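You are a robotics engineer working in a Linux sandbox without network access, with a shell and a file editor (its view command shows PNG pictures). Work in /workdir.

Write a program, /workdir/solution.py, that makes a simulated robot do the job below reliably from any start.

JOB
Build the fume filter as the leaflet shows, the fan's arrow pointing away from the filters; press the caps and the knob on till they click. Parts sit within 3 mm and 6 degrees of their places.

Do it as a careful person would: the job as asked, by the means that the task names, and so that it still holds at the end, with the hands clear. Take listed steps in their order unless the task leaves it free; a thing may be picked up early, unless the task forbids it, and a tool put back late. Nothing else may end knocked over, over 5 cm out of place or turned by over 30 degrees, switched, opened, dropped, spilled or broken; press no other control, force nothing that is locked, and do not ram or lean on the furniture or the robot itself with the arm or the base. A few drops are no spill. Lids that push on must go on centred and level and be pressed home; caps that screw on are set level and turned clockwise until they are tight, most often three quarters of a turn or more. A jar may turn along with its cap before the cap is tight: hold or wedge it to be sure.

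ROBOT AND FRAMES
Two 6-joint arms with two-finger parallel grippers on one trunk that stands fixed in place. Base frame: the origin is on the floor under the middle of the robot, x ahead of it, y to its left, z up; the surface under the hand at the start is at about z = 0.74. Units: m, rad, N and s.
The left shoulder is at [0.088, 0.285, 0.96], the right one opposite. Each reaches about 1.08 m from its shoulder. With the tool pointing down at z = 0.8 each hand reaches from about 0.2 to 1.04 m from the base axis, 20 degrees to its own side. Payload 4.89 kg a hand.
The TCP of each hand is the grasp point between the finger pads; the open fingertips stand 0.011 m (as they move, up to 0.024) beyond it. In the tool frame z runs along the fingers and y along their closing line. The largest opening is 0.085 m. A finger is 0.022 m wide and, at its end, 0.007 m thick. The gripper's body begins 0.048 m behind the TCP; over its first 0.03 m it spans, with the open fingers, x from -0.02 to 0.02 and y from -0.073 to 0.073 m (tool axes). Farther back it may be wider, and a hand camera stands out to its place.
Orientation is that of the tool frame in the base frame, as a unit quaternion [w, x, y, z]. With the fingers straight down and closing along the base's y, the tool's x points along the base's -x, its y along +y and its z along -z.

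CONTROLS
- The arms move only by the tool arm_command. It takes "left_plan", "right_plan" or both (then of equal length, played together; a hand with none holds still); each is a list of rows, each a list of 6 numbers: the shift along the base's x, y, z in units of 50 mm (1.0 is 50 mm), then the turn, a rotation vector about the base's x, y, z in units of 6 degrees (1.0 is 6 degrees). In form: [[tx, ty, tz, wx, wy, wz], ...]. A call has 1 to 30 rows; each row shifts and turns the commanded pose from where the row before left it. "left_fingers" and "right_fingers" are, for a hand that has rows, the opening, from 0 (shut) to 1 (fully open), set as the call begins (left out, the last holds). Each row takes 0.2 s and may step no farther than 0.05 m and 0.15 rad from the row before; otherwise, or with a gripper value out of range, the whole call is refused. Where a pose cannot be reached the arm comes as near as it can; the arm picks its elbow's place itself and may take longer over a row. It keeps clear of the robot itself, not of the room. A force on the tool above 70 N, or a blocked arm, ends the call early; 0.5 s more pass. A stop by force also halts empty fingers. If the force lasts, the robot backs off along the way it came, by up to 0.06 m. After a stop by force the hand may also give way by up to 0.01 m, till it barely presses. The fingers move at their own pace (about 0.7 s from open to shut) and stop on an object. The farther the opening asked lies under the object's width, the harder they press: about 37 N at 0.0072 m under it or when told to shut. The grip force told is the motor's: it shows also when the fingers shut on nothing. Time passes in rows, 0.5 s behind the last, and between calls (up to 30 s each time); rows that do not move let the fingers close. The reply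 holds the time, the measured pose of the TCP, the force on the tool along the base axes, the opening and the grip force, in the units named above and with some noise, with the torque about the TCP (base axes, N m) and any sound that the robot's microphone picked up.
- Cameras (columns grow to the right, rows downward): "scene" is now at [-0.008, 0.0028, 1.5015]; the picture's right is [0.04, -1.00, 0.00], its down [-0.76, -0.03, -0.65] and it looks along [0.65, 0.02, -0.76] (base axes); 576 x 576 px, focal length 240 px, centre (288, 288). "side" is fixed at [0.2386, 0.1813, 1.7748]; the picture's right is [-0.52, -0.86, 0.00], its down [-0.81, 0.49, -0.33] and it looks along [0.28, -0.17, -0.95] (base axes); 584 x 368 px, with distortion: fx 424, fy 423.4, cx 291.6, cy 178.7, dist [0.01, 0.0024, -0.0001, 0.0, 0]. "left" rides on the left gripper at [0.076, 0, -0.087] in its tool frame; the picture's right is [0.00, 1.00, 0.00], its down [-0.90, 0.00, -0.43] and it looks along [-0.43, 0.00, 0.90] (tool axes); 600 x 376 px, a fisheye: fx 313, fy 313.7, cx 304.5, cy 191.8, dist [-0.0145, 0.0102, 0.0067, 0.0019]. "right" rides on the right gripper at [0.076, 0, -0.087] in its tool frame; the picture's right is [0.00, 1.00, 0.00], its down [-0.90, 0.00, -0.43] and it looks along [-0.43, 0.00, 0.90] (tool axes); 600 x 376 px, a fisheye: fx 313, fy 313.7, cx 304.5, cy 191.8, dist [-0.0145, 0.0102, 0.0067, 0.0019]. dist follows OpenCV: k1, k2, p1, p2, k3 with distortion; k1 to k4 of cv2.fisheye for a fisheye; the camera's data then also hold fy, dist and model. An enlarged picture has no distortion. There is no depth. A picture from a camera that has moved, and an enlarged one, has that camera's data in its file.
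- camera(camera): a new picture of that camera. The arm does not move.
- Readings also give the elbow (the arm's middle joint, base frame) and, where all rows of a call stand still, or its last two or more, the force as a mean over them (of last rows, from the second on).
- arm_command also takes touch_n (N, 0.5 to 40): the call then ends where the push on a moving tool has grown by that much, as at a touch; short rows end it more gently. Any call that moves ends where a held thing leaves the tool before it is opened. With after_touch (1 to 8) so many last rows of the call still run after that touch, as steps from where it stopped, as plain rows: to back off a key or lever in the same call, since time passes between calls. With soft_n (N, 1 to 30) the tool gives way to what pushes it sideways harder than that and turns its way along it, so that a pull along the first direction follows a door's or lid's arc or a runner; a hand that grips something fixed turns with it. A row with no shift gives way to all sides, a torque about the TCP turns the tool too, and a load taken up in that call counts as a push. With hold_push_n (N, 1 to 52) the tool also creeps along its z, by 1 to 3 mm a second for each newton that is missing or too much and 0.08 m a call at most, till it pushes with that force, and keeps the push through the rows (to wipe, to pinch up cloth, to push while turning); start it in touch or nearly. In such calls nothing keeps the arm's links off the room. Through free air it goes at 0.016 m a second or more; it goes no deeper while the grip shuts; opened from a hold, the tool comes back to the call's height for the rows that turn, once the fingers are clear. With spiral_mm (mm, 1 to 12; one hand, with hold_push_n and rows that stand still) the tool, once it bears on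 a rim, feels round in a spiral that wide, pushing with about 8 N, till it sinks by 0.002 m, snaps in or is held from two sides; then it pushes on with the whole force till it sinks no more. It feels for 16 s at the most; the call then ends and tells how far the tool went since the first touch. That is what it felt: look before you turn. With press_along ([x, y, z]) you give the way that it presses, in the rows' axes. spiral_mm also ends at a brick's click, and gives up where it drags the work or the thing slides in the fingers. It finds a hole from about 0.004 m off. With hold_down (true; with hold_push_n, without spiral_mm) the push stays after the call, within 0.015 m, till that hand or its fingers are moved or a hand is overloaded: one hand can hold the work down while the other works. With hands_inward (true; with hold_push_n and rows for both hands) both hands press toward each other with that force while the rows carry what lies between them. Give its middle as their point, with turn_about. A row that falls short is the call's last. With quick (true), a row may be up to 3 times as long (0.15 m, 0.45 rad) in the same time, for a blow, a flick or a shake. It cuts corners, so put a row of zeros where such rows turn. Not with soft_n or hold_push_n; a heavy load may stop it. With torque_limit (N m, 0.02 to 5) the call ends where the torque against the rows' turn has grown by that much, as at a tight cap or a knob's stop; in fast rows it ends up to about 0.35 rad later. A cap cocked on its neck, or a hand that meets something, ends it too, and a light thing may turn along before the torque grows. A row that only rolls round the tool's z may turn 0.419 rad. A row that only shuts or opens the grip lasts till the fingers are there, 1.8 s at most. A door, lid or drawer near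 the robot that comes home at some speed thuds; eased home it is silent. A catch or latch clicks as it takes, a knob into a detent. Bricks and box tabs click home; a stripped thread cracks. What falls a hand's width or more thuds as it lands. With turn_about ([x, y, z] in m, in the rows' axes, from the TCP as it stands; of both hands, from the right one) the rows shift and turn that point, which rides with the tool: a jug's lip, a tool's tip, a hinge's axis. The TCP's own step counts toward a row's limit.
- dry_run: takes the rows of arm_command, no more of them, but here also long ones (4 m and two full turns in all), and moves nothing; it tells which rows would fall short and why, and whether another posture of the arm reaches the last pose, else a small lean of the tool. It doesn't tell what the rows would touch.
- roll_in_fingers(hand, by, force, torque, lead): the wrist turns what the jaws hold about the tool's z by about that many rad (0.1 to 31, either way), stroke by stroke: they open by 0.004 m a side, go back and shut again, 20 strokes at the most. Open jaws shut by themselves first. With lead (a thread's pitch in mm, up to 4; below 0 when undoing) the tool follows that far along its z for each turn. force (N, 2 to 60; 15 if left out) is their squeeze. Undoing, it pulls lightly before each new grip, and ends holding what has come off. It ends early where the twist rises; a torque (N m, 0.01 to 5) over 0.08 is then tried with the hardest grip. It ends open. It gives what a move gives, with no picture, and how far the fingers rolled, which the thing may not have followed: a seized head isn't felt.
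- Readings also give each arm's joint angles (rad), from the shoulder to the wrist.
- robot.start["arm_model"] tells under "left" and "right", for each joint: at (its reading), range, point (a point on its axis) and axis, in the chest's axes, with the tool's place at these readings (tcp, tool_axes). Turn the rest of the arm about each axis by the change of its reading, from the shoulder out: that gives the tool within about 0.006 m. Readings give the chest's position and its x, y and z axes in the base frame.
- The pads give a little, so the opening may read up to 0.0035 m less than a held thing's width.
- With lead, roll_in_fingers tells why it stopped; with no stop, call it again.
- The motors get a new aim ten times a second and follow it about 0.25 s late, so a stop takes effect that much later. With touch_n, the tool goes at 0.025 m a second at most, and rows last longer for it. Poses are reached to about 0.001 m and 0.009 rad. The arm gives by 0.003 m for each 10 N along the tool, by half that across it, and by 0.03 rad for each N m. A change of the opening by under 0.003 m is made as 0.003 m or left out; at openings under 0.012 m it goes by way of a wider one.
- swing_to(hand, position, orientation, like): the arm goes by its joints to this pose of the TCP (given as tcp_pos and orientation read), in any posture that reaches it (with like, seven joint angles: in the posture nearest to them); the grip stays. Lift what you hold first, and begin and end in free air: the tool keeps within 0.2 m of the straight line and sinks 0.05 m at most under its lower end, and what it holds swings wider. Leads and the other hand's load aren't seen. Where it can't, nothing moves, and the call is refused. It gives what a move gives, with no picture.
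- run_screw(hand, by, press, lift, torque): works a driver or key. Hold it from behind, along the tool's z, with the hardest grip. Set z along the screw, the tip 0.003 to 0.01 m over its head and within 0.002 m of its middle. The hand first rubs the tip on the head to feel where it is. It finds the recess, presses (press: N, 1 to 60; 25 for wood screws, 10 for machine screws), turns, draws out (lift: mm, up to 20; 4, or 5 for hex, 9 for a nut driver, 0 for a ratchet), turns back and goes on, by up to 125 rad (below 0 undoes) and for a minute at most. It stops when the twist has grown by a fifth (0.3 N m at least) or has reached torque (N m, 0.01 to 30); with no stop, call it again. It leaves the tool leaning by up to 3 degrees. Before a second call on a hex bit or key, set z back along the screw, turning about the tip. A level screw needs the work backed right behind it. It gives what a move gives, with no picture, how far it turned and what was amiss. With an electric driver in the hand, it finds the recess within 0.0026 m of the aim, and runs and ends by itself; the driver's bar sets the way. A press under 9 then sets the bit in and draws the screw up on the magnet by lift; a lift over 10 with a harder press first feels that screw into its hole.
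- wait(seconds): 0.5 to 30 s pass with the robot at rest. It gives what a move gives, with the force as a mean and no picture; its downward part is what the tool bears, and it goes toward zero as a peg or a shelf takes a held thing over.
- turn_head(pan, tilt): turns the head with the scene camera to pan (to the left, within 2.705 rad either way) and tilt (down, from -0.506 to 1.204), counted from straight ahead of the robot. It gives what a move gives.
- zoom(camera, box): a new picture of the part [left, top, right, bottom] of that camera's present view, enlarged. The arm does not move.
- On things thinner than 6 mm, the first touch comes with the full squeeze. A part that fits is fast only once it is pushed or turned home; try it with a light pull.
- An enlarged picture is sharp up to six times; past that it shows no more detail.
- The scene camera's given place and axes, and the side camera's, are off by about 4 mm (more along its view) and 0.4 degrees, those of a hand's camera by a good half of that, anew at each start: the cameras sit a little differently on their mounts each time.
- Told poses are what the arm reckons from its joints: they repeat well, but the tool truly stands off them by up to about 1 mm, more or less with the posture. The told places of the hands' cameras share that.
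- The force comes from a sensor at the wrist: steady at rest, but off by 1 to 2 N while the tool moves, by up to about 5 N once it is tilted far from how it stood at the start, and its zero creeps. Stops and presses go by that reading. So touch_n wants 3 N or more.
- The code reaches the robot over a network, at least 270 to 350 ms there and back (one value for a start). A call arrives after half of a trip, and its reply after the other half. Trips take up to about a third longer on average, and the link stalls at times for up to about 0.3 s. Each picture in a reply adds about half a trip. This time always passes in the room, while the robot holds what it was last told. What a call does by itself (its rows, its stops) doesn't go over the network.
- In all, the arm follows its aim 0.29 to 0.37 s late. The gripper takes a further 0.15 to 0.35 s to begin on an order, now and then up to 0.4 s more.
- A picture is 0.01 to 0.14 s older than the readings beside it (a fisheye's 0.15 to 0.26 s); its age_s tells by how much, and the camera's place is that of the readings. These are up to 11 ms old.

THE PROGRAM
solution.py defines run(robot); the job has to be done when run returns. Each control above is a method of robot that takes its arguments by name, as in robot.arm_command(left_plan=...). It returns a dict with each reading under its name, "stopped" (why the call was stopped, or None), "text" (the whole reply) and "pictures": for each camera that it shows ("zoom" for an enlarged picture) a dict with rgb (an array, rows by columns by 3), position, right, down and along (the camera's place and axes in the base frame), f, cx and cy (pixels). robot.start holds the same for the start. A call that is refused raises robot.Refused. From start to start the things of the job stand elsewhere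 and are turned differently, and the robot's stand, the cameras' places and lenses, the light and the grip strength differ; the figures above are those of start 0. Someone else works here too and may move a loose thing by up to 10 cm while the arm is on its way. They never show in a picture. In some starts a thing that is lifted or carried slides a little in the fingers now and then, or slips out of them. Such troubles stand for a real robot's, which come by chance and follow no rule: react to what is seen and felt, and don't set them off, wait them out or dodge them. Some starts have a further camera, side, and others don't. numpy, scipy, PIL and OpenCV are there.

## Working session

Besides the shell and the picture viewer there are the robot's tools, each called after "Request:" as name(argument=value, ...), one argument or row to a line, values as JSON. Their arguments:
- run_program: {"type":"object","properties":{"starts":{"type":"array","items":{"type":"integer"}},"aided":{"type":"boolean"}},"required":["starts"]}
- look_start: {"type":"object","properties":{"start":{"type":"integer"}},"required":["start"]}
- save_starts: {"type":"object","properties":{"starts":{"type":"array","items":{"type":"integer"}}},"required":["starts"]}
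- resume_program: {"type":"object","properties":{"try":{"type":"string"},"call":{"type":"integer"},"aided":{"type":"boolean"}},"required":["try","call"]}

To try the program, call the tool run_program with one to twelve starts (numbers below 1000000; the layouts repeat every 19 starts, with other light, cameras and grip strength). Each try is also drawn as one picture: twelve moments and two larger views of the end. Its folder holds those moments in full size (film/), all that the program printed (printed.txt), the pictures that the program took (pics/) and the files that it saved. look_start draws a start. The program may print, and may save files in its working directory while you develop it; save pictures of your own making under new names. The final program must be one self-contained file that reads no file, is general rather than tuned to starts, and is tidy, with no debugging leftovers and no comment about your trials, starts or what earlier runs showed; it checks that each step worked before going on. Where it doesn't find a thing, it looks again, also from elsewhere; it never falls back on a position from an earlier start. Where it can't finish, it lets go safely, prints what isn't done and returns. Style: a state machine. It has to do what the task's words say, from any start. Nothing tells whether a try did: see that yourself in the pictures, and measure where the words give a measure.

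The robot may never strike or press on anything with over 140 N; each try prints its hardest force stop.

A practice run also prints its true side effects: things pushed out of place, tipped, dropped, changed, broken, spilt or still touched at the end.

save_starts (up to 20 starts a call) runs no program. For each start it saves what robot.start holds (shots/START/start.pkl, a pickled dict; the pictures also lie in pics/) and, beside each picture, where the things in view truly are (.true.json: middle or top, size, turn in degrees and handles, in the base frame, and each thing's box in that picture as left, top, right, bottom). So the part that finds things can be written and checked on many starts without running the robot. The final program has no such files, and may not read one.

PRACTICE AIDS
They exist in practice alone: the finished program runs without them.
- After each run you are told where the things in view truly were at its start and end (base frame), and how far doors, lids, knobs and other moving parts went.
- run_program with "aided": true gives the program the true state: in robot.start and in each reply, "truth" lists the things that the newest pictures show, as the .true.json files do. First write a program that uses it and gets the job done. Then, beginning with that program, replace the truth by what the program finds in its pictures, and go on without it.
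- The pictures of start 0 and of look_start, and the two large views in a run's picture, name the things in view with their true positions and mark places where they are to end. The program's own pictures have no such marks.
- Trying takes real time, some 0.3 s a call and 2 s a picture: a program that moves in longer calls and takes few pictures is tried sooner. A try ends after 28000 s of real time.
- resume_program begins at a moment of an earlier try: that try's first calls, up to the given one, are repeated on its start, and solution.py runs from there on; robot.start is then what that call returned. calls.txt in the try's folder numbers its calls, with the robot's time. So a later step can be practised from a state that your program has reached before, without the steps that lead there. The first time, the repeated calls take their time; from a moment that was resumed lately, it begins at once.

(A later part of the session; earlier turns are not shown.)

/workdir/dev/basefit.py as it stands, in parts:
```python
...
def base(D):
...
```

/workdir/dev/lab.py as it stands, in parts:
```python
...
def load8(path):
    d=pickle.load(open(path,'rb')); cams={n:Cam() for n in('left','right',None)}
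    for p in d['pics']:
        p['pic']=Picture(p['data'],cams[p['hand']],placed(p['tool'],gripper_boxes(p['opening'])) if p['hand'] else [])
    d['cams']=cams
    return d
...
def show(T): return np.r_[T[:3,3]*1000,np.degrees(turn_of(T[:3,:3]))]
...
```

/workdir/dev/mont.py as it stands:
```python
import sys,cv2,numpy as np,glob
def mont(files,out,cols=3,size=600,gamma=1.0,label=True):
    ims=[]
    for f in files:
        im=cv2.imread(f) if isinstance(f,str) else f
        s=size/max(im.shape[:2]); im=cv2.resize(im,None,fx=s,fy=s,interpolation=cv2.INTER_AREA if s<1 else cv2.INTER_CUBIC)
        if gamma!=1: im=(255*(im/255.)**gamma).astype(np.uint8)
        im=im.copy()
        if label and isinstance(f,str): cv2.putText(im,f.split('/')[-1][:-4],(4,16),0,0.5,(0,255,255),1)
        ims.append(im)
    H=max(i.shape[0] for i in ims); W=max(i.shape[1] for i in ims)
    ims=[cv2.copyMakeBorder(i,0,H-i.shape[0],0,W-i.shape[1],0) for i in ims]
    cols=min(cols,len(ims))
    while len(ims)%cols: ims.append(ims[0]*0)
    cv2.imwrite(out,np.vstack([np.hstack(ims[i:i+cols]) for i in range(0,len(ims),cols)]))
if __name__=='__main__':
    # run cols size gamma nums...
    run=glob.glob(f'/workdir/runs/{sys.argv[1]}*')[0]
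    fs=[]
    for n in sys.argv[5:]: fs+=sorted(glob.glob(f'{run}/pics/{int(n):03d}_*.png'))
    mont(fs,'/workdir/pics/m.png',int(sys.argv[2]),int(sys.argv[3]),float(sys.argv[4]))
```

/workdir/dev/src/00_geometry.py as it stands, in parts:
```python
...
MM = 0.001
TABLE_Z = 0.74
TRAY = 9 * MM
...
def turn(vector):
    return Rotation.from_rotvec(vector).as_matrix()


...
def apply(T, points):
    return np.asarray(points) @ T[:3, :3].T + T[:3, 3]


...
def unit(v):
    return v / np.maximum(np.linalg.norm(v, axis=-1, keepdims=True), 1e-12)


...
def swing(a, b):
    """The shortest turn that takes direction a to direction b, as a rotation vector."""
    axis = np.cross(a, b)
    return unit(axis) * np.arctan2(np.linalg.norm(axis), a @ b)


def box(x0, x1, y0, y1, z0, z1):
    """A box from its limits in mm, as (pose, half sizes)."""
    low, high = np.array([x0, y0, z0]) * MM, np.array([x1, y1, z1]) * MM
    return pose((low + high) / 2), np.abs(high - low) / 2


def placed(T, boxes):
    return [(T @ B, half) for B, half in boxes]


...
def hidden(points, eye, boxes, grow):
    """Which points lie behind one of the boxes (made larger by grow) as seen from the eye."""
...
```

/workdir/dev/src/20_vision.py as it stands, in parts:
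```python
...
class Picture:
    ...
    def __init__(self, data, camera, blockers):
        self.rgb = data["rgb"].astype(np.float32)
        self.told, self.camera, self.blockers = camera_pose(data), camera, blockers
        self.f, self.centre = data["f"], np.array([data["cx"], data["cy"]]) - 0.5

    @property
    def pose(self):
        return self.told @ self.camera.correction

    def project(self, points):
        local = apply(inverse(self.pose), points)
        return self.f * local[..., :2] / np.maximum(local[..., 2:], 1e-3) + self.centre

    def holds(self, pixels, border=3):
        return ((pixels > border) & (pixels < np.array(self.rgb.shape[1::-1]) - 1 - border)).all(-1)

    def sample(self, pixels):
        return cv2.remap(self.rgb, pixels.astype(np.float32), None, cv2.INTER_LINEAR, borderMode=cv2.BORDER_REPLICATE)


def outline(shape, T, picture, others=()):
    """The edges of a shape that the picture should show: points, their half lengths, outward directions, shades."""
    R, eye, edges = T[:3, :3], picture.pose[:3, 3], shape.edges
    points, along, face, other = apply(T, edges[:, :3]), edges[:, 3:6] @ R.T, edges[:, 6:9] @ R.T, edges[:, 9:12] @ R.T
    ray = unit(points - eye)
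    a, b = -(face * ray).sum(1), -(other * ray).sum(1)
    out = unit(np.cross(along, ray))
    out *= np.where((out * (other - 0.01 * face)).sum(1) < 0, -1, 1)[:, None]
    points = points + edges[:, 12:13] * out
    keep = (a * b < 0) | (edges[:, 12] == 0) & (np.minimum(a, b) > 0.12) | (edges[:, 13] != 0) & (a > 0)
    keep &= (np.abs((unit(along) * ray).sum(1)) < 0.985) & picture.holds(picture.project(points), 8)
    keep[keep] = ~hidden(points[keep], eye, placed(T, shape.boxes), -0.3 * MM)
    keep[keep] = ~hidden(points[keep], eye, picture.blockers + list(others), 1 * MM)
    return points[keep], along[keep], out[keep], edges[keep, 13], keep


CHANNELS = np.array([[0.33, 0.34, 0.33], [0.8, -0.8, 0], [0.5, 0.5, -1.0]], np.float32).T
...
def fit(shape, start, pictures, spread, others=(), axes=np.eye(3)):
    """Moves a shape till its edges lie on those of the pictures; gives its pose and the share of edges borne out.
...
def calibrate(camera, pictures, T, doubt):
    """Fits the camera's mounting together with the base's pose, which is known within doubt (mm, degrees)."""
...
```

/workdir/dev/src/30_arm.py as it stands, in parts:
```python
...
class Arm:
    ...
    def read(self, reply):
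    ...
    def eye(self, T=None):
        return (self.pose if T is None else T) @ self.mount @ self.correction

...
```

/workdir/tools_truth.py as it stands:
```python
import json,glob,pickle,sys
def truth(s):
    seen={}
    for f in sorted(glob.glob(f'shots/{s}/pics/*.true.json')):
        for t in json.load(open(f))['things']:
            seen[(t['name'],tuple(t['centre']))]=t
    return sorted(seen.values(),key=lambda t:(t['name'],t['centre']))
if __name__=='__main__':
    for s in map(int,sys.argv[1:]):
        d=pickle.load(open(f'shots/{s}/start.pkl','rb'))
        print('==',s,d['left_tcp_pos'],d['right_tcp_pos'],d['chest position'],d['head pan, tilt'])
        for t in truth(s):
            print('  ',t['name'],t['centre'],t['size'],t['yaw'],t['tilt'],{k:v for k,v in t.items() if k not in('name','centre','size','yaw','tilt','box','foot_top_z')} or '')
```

```bash
cd /workdir/dev; cat > src/10_models.py <<'E'
# ---------------------------------------------------------------- models of the parts (mm)

# Colours as log(red / green), log(green / blue), their tolerance, and the least and most brightness.
COLOURS = {"wood": (0.14, 0.23, 0.16, 60, 300), "black": (0.0, 0.0, 0.25, -50, 100), "white": (-0.02, 0.0, 0.13, 110, 400),
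           "blue": (-0.4, -0.47, 0.36, 25, 300), "yellow": (0.15, 1.1, 0.55, 50, 300), "red": (0.97, -0.08, 0.45, 40, 300),
           "teal": (-0.85, 0.0, 0.5, 25, 300), "orange": (0.62, 0.56, 0.29, 60, 300), "glass": (0.0, 0.14, 0.11, 50, 300)}
OWN = -1


# An edge sample is a row: its point, half its length, the normals of the two faces that meet there, the radius
# of the rounding, whether it gets darker (-1) or brighter (1) outward, and the colour on its inner side.

def edge(point, half, face, other, radius=0, shade=0, colour=None):
    return np.r_[point * MM, half * MM, face, other, radius * MM, shade, list(COLOURS).index(colour) if colour else OWN]


def straight(a, b, face, other, step=8, **looks):
    a, b = np.array(a, float), np.array(b, float)
    count = int(np.linalg.norm(b - a) / step) + 1
    return [edge(a + (b - a) * (i + 0.5) / count, (b - a) / count * 0.4, face, other, **looks) for i in range(count)]


def polygon(points, z, face=Z, **looks):
    """The edges along an anticlockwise line of points in a level face."""
    return [row for a, b in zip(points, points[1:])
            for row in straight((*a, z), (*b, z), face, unit(np.cross([*np.subtract(b, a), 0], Z)), **looks)]


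def frame(x0, x1, y0, y1, z, face=Z, radius=0, **looks):
    x0, x1, y0, y1 = x0 + radius, x1 - radius, y0 + radius, y1 - radius
    return polygon([(x0, y0), (x1, y0), (x1, y1), (x0, y1), (x0, y0)], z - radius * face[2], face, radius=radius, **looks)


def uprights(x, y, half, z0, z1, radius):
    """The upright edges of a square bar with rounded corners, which is round where radius is half."""
    return [row for a, b in itertools.product((-X, X), (-Y, Y)) for p in [np.array([x, y, 0]) + (half - radius) * (a + b)]
            for row in straight(p + z0 * Z, p + z1 * Z, a, b, radius=radius)]


def ring(x, y, z, radius, face=Z, count=8, **looks):
    around = [turn(Z * 2 * np.pi * (i + 0.5) / count) @ X for i in range(count)]
    return [edge(np.array([x, y, z]) + radius * d, np.cross(Z, d) * radius * 1.5 / count, face, d, **looks) for d in around]


def turned(edges, R):
    edges = np.array(edges)
    edges[:, :12] = (edges[:, :12].reshape(-1, 4, 3) @ R.T).reshape(-1, 12)
    return list(edges)


@dataclass(eq=False)
class Shape:
    """A kind of part about its middle, z up. folds: how often it looks the same in a turn about z (0: round)."""
    name: str
    size: tuple
    colour: str
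    boxes: list
    edges: np.ndarray
    folds: int
    reversible: bool = False

    def __post_init__(self):
        self.half = np.array(self.size) * MM / 2
        self.edges = np.array(self.edges)
        self.edges[self.edges[:, 14] == OWN, 14] = list(COLOURS).index(self.colour)


RODS = [(x, y) for x in (-100, 100) for y in (-50, 50)]
PLATE, POST_TOP, LID_TOP, ROD_TOP = 12, 94, 100, 108.2
SHAFT, COLLAR_TOP, SHAFT_TOP = (74, -92), 22, 31.5


def base_shape():
    edges = frame(-118, 118, -68, 68, PLATE, Z, 1.5) + frame(-118, 118, -68, 68, 0, -Z, 1.5)
    edges = [row for row in edges if not (row[1] < -60 * MM and -14 * MM < row[0] < 104 * MM)]
    edges += [row for row in frame(-10, 100, -112, -68, 20, Z, 1.5) if row[1] < -72 * MM]
    edges += frame(-5, 95, -108, -72, 20.3, shade=-1, colour="white")
    edges += ring(*SHAFT, SHAFT_TOP, 2.4) + ring(*SHAFT, COLLAR_TOP, 6, colour="white")
    boxes = [box(-117, 117, -67, 67, 0, PLATE - 1), box(-9, 99, -111, -69, 0, 19), box(-80, 80, -46, 46, 0, 19),
             box(SHAFT[0] - 2, SHAFT[0] + 2, SHAFT[1] - 2, SHAFT[1] + 2, 20, SHAFT_TOP - 1)]
    for x, y in RODS:
        edges += uprights(x, y, 2.45, 30, 106, 2.45) + ring(x, y, ROD_TOP, 1.5)
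        boxes.append(box(x - 1.8, x + 1.8, y - 1.8, y + 1.8, PLATE, ROD_TOP - 1))
    for x, s in itertools.product((-58.5, -20.5, 11.5, 43.5), (-1, 1)):
        edges += straight((x + 6 * s, -36, 20), (x + 6 * s, 36, 20), Z, s * X, 12, shade=-1)
    return Shape("base", (236, 136, 0), "black", boxes, edges, 1)


def leaflet_shape():
    """Known by the line where it stands on the table; it leans back from there."""
    edges = polygon([(0, 210), (0, -210)], 0) + polygon([(0, -210), (0, 210)], 0, colour="wood")
    boxes = placed(pose(R=turn(np.radians(29) * Y)), [box(-4, 60, -220, 220, 0, 310)])
    return Shape("leaflet", (30, 420, 0), "white", boxes, edges, 1)


def post_shape():
    side = polygon([(5.1, -2.8), (5.1, 2.8)], 41, step=3)
    for z, face in ((41, Z), (-41, -Z)):
        for line in ([(10, -8.7), (10, -3.5)], [(10, 3.5), (10, 8.7)], [(8.3, 3.1), (9.8, 3.1)], [(9.8, -3.1), (8.3, -3.1)],
                     [(5.6, 3.6), (7.2, 5.1)], [(7.2, -5.1), (5.6, -3.6)]):
            side += polygon(line, z, face, step=3)
    side += polygon([(5.1, -2.8), (5.1, 2.8)], -41, -Z, step=3)
    for s in (-1, 1):
        side += straight((10, 3.1 * s, -41), (10, 3.1 * s, 41), X, -s * Y, 14)
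    edges = [row for k in range(4) for row in turned(side, turn(k * np.pi / 2 * Z))] + uprights(0, 0, 10, -41, 41, 1.2)
    edges += ring(0, 0, 41, 2.85, shade=1, colour="black") + ring(0, 0, -41, 2.85, -Z, shade=1, colour="black")
    return Shape("post", (20, 20, 82), "white", [box(-9.7, 9.7, -9.7, 9.7, -41, 41)], edges, 4, True)


def slab_shape(name, size, colour, cut=0, marks=()):
    """A cassette or panel, thin along x; cut is how far its corners are cut off."""
    x, y, z = np.array(size) / 2
    edges = list(marks)
    for s, t in itertools.product((-1, 1), repeat=2):
        edges += straight((s * x, cut - y, t * z), (s * x, y - cut, t * z), t * Z, s * X)
        edges += straight((s * x, t * y, cut - z), (s * x, t * y, z - cut), t * Y, s * X)
        edges += straight((-x, s * (y - cut), t * z), (x, s * (y - cut), t * z), t * Z, unit(s * Y + t * Z * (cut > 0)), 2.4)
        if cut:
            edges += straight((-x, s * y, t * (z - cut)), (x, s * y, t * (z - cut)), s * Y, unit(s * Y + t * Z), 2.4)
    boxes = [box(-x, x, cut - y, y - cut, -z, z)] + [box(-x, x, -y, y, cut - z, z - cut)] * (cut > 0)
    return Shape(name, size, colour, boxes, edges, 1 if marks else 2, not marks)


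def lid_shape():
    edges = frame(-112, 112, -62, 62, -8) + frame(-112, 112, -62, 62, -14, -Z)
    edges += frame(-38, 38, -7, 7, 13.5, Z, 0.7, colour="black", step=4)
    edges += [row for x, y in RODS for row in ring(x, y, -8, 3.4, colour="black")]
    return Shape("lid", (224, 124, 28), "teal", [box(-112, 112, -62, 62, -14, -8), box(-37.5, 37.5, -6.5, 6.5, -8, 13)], edges, 2)


def button_shape(name, radius, height, colour):
    """A knurled cap or knob with a bevelled top."""
    h, inner = height / 2, radius * 0.68
    edges = ring(0, 0, h, radius - 1.35, count=16) + ring(0, 0, h - 1.6, radius - 0.15, count=24)
    edges += ring(0, 0, -h, radius - 0.15, -Z, 24) + uprights(0, 0, radius - 0.1, -h, h - 1.6, radius - 0.1)
    boxes = [B for a in (0, np.pi / 4) for B in placed(pose(R=turn(a * Z)), [box(-inner, inner, -inner, inner, -h, h)])]
    return Shape(name, (2 * radius, 2 * radius, height), colour, boxes, edges, 0)


ARROW = polygon([(-10, -5), (0, -5), (0, -13), (11, 0), (0, 13), (0, 5), (-10, 5), (-10, -5)], 40.2,
                step=4, shade=-1, colour="white")
BASE, LEAFLET, POST, LID = base_shape(), leaflet_shape(), post_shape(), lid_shape()
SCREEN = slab_shape("dust screen", (10, 86, 80), "blue")
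PLEATED = slab_shape("pleated filter", (22, 86, 80), "white")
CARBON = slab_shape("carbon cassette", (16, 86, 80), "yellow")
FAN = slab_shape("fan", (25, 86, 80), "red", marks=ARROW)
GRILLE = slab_shape("end grille", (5, 88, 81), "teal", 2)
WINDOW = slab_shape("side window", (5, 188, 81), "glass", 2)
CAP = button_shape("cap", 8, 14, "orange")
KNOB = button_shape("knob", 10.9, 17, "white")


def place(x, y, z, across=False):
    return pose(np.array([x, y, z]) * MM, turn(across * np.pi / 2 * Z))


# The leaflet's steps: each part and where its middle belongs on the base.
STEPS = ([(POST, place(x, y, PLATE + 41)) for x, y in RODS]
         + [(shape, place(x, 0, PLATE + 40))
            for shape, x in ((SCREEN, -71.5), (PLEATED, -39.5), (CARBON, -4.5), (CARBON, 27.5), (FAN, 64))]
         + [(GRILLE, place(x, 0, PLATE + 40.5)) for x in (-100, 100)]
         + [(WINDOW, place(0, y, PLATE + 40.5, across=True)) for y in (-50, 50)]
         + [(LID, place(0, 0, POST_TOP + 14))]
         + [(CAP, place(x, y, LID_TOP + 7)) for x, y in RODS]
         + [(KNOB, place(*SHAFT, COLLAR_TOP + 8.5))])


E
python3 - <<'E'
s=open('src/20_vision.py').read()
s=s.replace('''        self.f, self.centre = data["f"], np.array([data["cx"], data["cy"]]) - 0.5
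''','''        self.f, self.centre = data["f"], np.array([data["cx"], data["cy"]]) - 0.5
''')
s=s.replace('''def outline(shape''','''    def flattened(self, origin, step, size):
        """The picture laid on a level grid that begins at origin, and where on the grid it has a free view."""
        C, (height, width) = self.pose, self.rgb.shape[:2]
        K = np.array([[self.f, 0, self.centre[0]], [0, self.f, self.centre[1]], [0, 0, 1]])
        H = K @ C[:3, :3].T @ np.c_[step * X, step * Y, origin - C[:3, 3]]
        rays = np.c_[np.mgrid[4:height:8, 4:width:8][::-1].reshape(2, -1).T, np.ones(height * width // 64)] @ np.linalg.inv(K).T
        rays = rays @ C[:3, :3].T
        free = ~hidden(C[:3, 3] + rays, C[:3, 3], self.blockers, 1 * MM) & (unit(rays)[:, 2] < -0.35)
        free = cv2.resize(free.reshape(height // 8, -1).astype(np.float32), (width, height))
        rgb, free = (cv2.warpPerspective(layer, H, size, flags=cv2.INTER_LINEAR | cv2.WARP_INVERSE_MAP) for layer in (self.rgb, free))
        return rgb, cv2.erode(free, np.ones((5, 5))) > 0.99


def likeness(rgb, colour):
    """From 0 to 1, how well pixels have a colour."""
    u, v, tolerance, darkest, brightest = COLOURS[colour]
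    log, level = np.log(rgb + 10), np.maximum(np.maximum(rgb[..., 0], rgb[..., 1]), rgb[..., 2])
    off = ((log[..., 0] - log[..., 1] - u) ** 2 + (log[..., 1] - log[..., 2] - v) ** 2) / tolerance ** 2
    return np.clip(np.minimum(level - darkest, brightest - level) / 30 + 0.5, 0, 1) / (1 + off * off)


def outline(shape''').replace('borderMode=cv2.BORDER_REPLICATE)\n\n\n    def flattened','borderMode=cv2.BORDER_REPLICATE)\n\n    def flattened')
open('src/20_vision.py','w').write(s)
E
cat > src/25_search.py <<'E'
# ---------------------------------------------------------------- finding things

def upper_face(shape, R):
    """For a shape that rests turned by R: the level of its upper face and the edges around that face."""
    edges = np.array(turned(shape.edges, R))
    swap = edges[:, 11] > 0.9
    edges[swap, 6:12] = edges[swap][:, [9, 10, 11, 6, 7, 8]]
    edges = edges[edges[:, 8] > 0.9]
    edges[:, :3] += edges[:, 12:13] * (edges[:, 6:9] + edges[:, 9:12])
    level = np.median(edges[:, 2])
    edges = edges[np.abs(edges[:, 2] - level) < 9 * MM]
    edges[:, 9:12] = unit(edges[:, 9:12] * [1, 1, 0])
    return level, edges, edges[:, :3] - (0.9 if shape is POST else 2.2) * MM * edges[:, 9:12]


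def tint(shape, T, pictures, others=()):
    """How well the pictures show a shape's colours on its upper face."""
    up = T[2, :3] * (np.abs(T[2, :3]) == np.abs(T[2, :3]).max())
    R = turn(swing(unit(up), Z)) if up[2] >= 0 else turn(np.pi * X)
    _, edges, spots = upper_face(shape, R)
    spots, values = apply(T, spots @ R), []
    for picture in pictures:
        pixels = picture.project(spots)
        seen = picture.holds(pixels) & ~hidden(spots, picture.pose[:3, 3], picture.blockers + list(others), 1 * MM)
        rgb = picture.sample(pixels[None])[0]
        values += [likeness(rgb[seen & (edges[:, 14] == i)], colour) for i, colour in enumerate(COLOURS)]
    values = np.concatenate(values)
    return float(values.mean()) if len(values) > 5 else 0.0


def likely_places(shape, R, floor, pictures, low, high, step=1.25 * MM, count=6):
    """The poses on a floor, turned by R and any yaw, where the pictures best show a shape's upper face."""
    level, edges, spots = upper_face(shape, R)
    middle = floor + np.abs(R[2]) @ shape.half
    radius = np.linalg.norm(spots[:, :2], axis=1).max() + 4 * step
    origin, size = np.r_[np.array(low) - radius, middle + level], tuple(((np.subtract(high, low) + 2 * radius) / step).astype(int))
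    colours = np.unique(edges[:, 14]).astype(int)
    layers, views = np.zeros((size[1], size[0], 2 + len(colours)), np.float32), np.full(size[::-1], 0.01, np.float32)
    for picture in pictures:
        rgb, free = picture.flattened(origin, step, size)
        if not free.any():
            continue
        x, y, width, height = cv2.boundingRect(free.astype(np.uint8))
        part = np.s_[y:y + height, x:x + width]
        log = cv2.GaussianBlur(np.log(rgb[part] + 25) @ (CHANNELS * np.float32([1, 2, 2])), (0, 0), 0.7)
        gx, gy = cv2.Sobel(log, -1, 1, 0, scale=1 / 8), cv2.Sobel(log, -1, 0, 1, scale=1 / 8)
        xx, yy, xy = (cv2.transform(product, np.ones((1, 3))) for product in (gx * gx, gy * gy, gx * gy))
        energy = xx + yy + 0.03 ** 2
        found = [(xx - yy) / energy, 2 * xy / energy] + [likeness(rgb[part], list(COLOURS)[i]) for i in colours]
        layers[part] += np.dstack(found) * free[part][..., None]
        views[part] += free[part]
    layers /= views[..., None]
    own = layers[..., 2 + list(colours).index(list(COLOURS).index(shape.colour))]
    span = int(np.ptp(spots[:, :2], axis=0).min() / step) + 3
    seeds = cv2.blur(own ** 2, (span, span)) > 0.08
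    rim = int(radius / step) + 1
    seeds[:rim], seeds[-rim:], seeds[:, :rim], seeds[:, -rim:] = False, False, False, False
    seeds = np.flatnonzero(seeds)
    if not len(seeds):
        return []
    edges, spots = edges[::len(edges) // 70 + 1], spots[::len(edges) // 70 + 1]
    layer, flat = 2 + np.searchsorted(colours, edges[:, 14]), layers.reshape(-1, layers.shape[2])
    folds = shape.folds if abs(R[2, 2]) > 0.9 else 2 if shape.reversible else 1
    yaws = np.arange(0, 2 * np.pi / folds, 2.5 * step / radius) if folds else [0.0]
    scores = np.zeros((len(yaws), len(seeds)))
    for k, yaw in enumerate(yaws):
        on, inside = (np.round(points[:, :3] @ turn(yaw * Z).T / step).astype(int) @ [1, size[0], 0] for points in (edges, spots))
        hopeful = np.flatnonzero(flat[seeds[:, None] + inside[::6], layer[::6]].mean(1) > 0.3)
        angle, places = 2 * (np.arctan2(edges[:, 10], edges[:, 9]) + yaw), seeds[hopeful, None]
        sharp = np.maximum(flat[places + on, 0] * np.cos(angle) + flat[places + on, 1] * np.sin(angle), 0)
        scores[k, hopeful] = (np.sqrt(sharp) * flat[places + inside, layer]).mean(1)
    points = origin + np.c_[seeds % size[0], seeds // size[0], 0 * seeds] * step - level * Z
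    best, which, poses = scores.max(0), scores.argmax(0), []
    while len(poses) < count and best.max() > 0.1:
        i = best.argmax()
        poses.append((best[i], pose(points[i], turn(yaws[which[i]] * Z) @ R)))
        best[np.linalg.norm(points - points[i], axis=1) < max(radius / 2, 12 * MM)] = 0
    return poses


E
cat > /tmp/a.py <<'E'
from lab import *
import time
sys.path.insert(0,'/workdir'); os.chdir('/workdir')
from tools_truth import truth
for s in (0,1,6):
    d=load8(f'/workdir/runs/008_start{s}/data.pkl'); print('== start',s)
    sc=[d['pics'][0]['pic']]
    for sh in (BASE,LEAFLET):
        t=time.time(); c=likely_places(sh,np.eye(3),TABLE_Z,sc,(.4,-.4),(1.1,.4),2.5*MM,3)
        print(sh.name,round(time.time()-t,1),[(round(a,2),show(T)[[0,1,5]].round()) for a,T in c],show(d['B'])[[0,1,5]])
    for h in('left','right'): calibrate(d['cams'][h],[p['pic'] for p in d['pics'] if p['hand']==h and p['tag'] in('roll','shift')],d['B'],(20,20,.01,.01,.01,5))
    P=[p['pic'] for p in d['pics'] if p['tag']=='survey']
    for sh in (POST,SCREEN,PLEATED,CARBON,FAN,GRILLE,WINDOW,LID,CAP,KNOB):
        t=time.time(); c=[]
        for fl in (0,TRAY): c+=likely_places(sh,np.eye(3),TABLE_Z+fl,P,(.35,-.6),(1.05,.6))
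        c.sort(key=lambda x:-x[0]); t=time.time()-t; o=[]; kept=[]
        for a,T in c[:8]:
            if any(np.linalg.norm(T[:3,3]-k)<.015 for k in kept): continue
            kept.append(T[:3,3]); T,sup=fit(sh,T,P,(2,2,3,1,1,5)); o.append(f'{a:.2f}/{sup:.2f}/{tint(sh,T,P):.2f}')
        print(f'{sh.name:16s}',round(t,1),*o)
E
./py /tmp/a.py
```

```text
== start 0
base 1.5 [(np.float64(0.62), array([617.,  20., -85.])), (np.float64(0.31), array([607.,  97.,  92.])), (np.float64(0.28), array([ 552.,  -28., -175.]))] [622.97  24.15 -87.  ]
leaflet 4.2 [(np.float64(0.78), array([1021., -236.,   80.])), (np.float64(0.74), array([804.,  21.,  -4.])), (np.float64(0.72), array([1024.,  261.,  -82.]))] [622.97  24.15 -87.  ]
post             1.6 0.78/0.72/0.93 0.74/0.68/0.96 0.72/0.68/0.91 0.65/0.65/0.98 0.36/0.27/0.76 0.36/0.25/0.78 0.35/0.24/0.76 0.35/0.31/0.79
dust screen      0.4 0.94/0.77/1.00 0.49/0.37/0.67 0.49/0.39/0.68 0.29/0.32/0.53
pleated filter   5.5 0.60/0.43/0.90 0.52/0.32/0.58 0.52/0.31/0.93 0.50/0.29/0.65 0.47/0.30/0.92 0.45/0.36/0.77 0.45/0.38/0.92
carbon cassette  0.7 0.89/0.65/1.00 0.89/0.78/0.97 0.48/0.40/0.79 0.45/0.38/0.71
fan              0.6 0.82/0.84/0.91 0.23/0.25/0.35 0.22/0.26/0.38 0.18/0.32/0.30 0.17/0.29/0.32
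end grille       1.6 0.87/0.75/0.99 0.86/0.72/0.99 0.60/0.38/0.74 0.57/0.44/0.71 0.56/0.45/0.75
side window      41.8 0.81/0.34/0.97 0.78/0.33/0.69 0.77/0.32/0.99 0.77/0.38/0.63 0.77/0.38/0.67 0.73/0.54/0.97 0.68/0.50/0.89
lid              6.0 0.79/0.86/0.88 0.34/0.32/0.44 0.34/0.34/0.46 0.22/0.28/0.43 0.21/0.27/0.38
cap              0.4 0.91/0.64/0.97 0.91/0.50/0.96 0.85/0.56/0.94 0.77/0.47/0.90
knob             0.5 0.95/0.50/0.99 0.53/0.24/0.94 0.49/0.42/0.86 0.45/0.34/0.92 0.45/0.40/0.86
== start 1
base 1.0 [(np.float64(0.58), array([732., 102.,  -4.])), (np.float64(0.34), array([815.,  95.,  -2.])), (np.float64(0.32), array([655., 110., 173.]))] [737.53 100.95  -4.  ]
leaflet 4.0 [(np.float64(0.9), array([1094., -254.,   81.])), (np.float64(0.89), array([1094.,  231.,  -82.])), (np.float64(0.74), array([901., -11.,   0.]))] [737.53 100.95  -4.  ]
post             2.7 0.83/0.71/0.99 0.71/0.71/0.99 0.71/0.71/0.99 0.63/0.69/0.99 0.36/0.27/0.79 0.36/0.27/0.75 0.35/0.29/0.62
dust screen      0.4 0.92/0.85/0.99 0.49/0.36/0.67 0.49/0.38/0.62 0.31/0.31/0.50
pleated filter   10.1 0.80/0.73/0.88 0.66/0.46/0.96 0.62/0.43/0.94 0.51/0.37/0.81 0.50/0.37/0.94
carbon cassette  0.6 0.87/0.80/0.96 0.87/0.76/1.00 0.48/0.39/0.79 0.45/0.45/0.69 0.43/0.42/0.64
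fan              0.5 0.80/0.85/0.88 0.23/0.32/0.41 0.22/0.23/0.38 0.22/0.31/0.38 0.21/0.25/0.37
end grille       1.8 0.86/0.72/0.99 0.83/0.74/0.98 0.60/0.42/0.78 0.58/0.26/0.87 0.57/0.38/0.72
side window      46.5 0.69/0.40/0.42 0.69/0.50/0.90 0.68/0.34/0.29 0.68/0.33/0.35 0.67/0.32/0.30 0.66/0.30/0.24 0.66/0.48/0.92 0.66/0.30/0.26
lid              5.9 0.79/0.86/0.87 0.35/0.35/0.48 0.35/0.39/0.57 0.21/0.24/0.37 0.20/0.26/0.36
cap              0.4 0.85/0.58/0.89 0.79/0.55/0.83 0.57/0.41/0.25 0.43/0.44/0.48 0.35/0.44/0.48
knob             0.6 0.82/0.50/0.87 0.61/0.21/0.97 0.51/0.37/0.98 0.51/0.25/0.80 0.50/0.31/0.86
== start 6
base 1.2 [(np.float64(0.61), array([ 842., -138.,  -94.])), (np.float64(0.31), array([837., -58.,  90.])), (np.float64(0.3), array([ 767., -175.,  178.]))] [ 845.95 -133.53  -94.  ]
leaflet 1.4 [(np.float64(0.76), array([989., -94.,   2.])), (np.float64(0.62), array([ 991., -204.,    2.])), (np.float64(0.59), array([1081., -326.,   78.]))] [ 845.95 -133.53  -94.  ]
post             1.3 0.72/0.77/0.90 0.65/0.76/0.92 0.57/0.74/0.89 0.55/0.75/0.87 0.40/0.30/0.79 0.38/0.28/0.61 0.38/0.31/0.81
dust screen      0.4 0.93/0.76/0.99 0.49/0.39/0.67 0.49/0.36/0.67 0.30/0.32/0.50 0.30/0.29/0.43
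pleated filter   4.0 0.91/0.71/1.00 0.54/0.36/0.95 0.53/0.33/0.76 0.51/0.34/0.99 0.49/0.23/0.75 0.49/0.28/0.84
carbon cassette  0.5 0.84/0.82/0.94 0.84/0.65/0.99 0.47/0.37/0.76 0.43/0.36/0.68
fan              0.4 0.81/0.83/0.90 0.22/0.25/0.36 0.22/0.25/0.39 0.21/0.20/0.38 0.21/0.29/0.36
end grille       1.6 0.90/0.77/0.97 0.87/0.68/0.97 0.60/0.38/0.82 0.59/0.32/0.66
side window      33.2 0.68/0.60/0.85 0.57/0.37/0.98 0.54/0.38/0.11 0.53/0.25/0.73 0.51/0.27/0.85
lid              6.3 0.89/0.91/0.94 0.36/0.33/0.44 0.35/0.33/0.44 0.24/0.30/0.44
cap              0.3 0.91/0.65/0.99 0.77/0.50/0.82 0.68/0.54/0.67 0.52/0.54/0.66
knob             0.5 0.95/0.49/1.00 0.52/0.36/1.00 0.51/0.27/0.86 0.47/0.36/1.00 0.46/0.32/1.00
```

```bash
cd /workdir/dev; cat > /tmp/a.py <<'E'
from lab import *
ims=[]
for s,i in ((0,15),(0,17),(1,16),(6,16)):
    d=load8(f'/workdir/runs/008_start{s}/data.pkl'); rgb=d['pics'][i]['pic'].rgb[150:520,80:480]
    L=np.log(cv2.GaussianBlur(rgb,(0,0),1)+10); u=L[...,0]-L[...,1]; v=L[...,1]-L[...,2]
    f=lambda a,lo,hi:cv2.cvtColor(np.clip((a-lo)/(hi-lo)*255,0,255).astype(np.uint8),cv2.COLOR_GRAY2BGR)
    ims+=[rgb[...,::-1].astype(np.uint8),f(u,-.05,.25),f(v,.05,.35),f(0.7*v-u,-.08,.17)]
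mont(ims,'/workdir/pics/m.png',4,400)
E
./py /tmp/a.py
```

```text
(no output)
```

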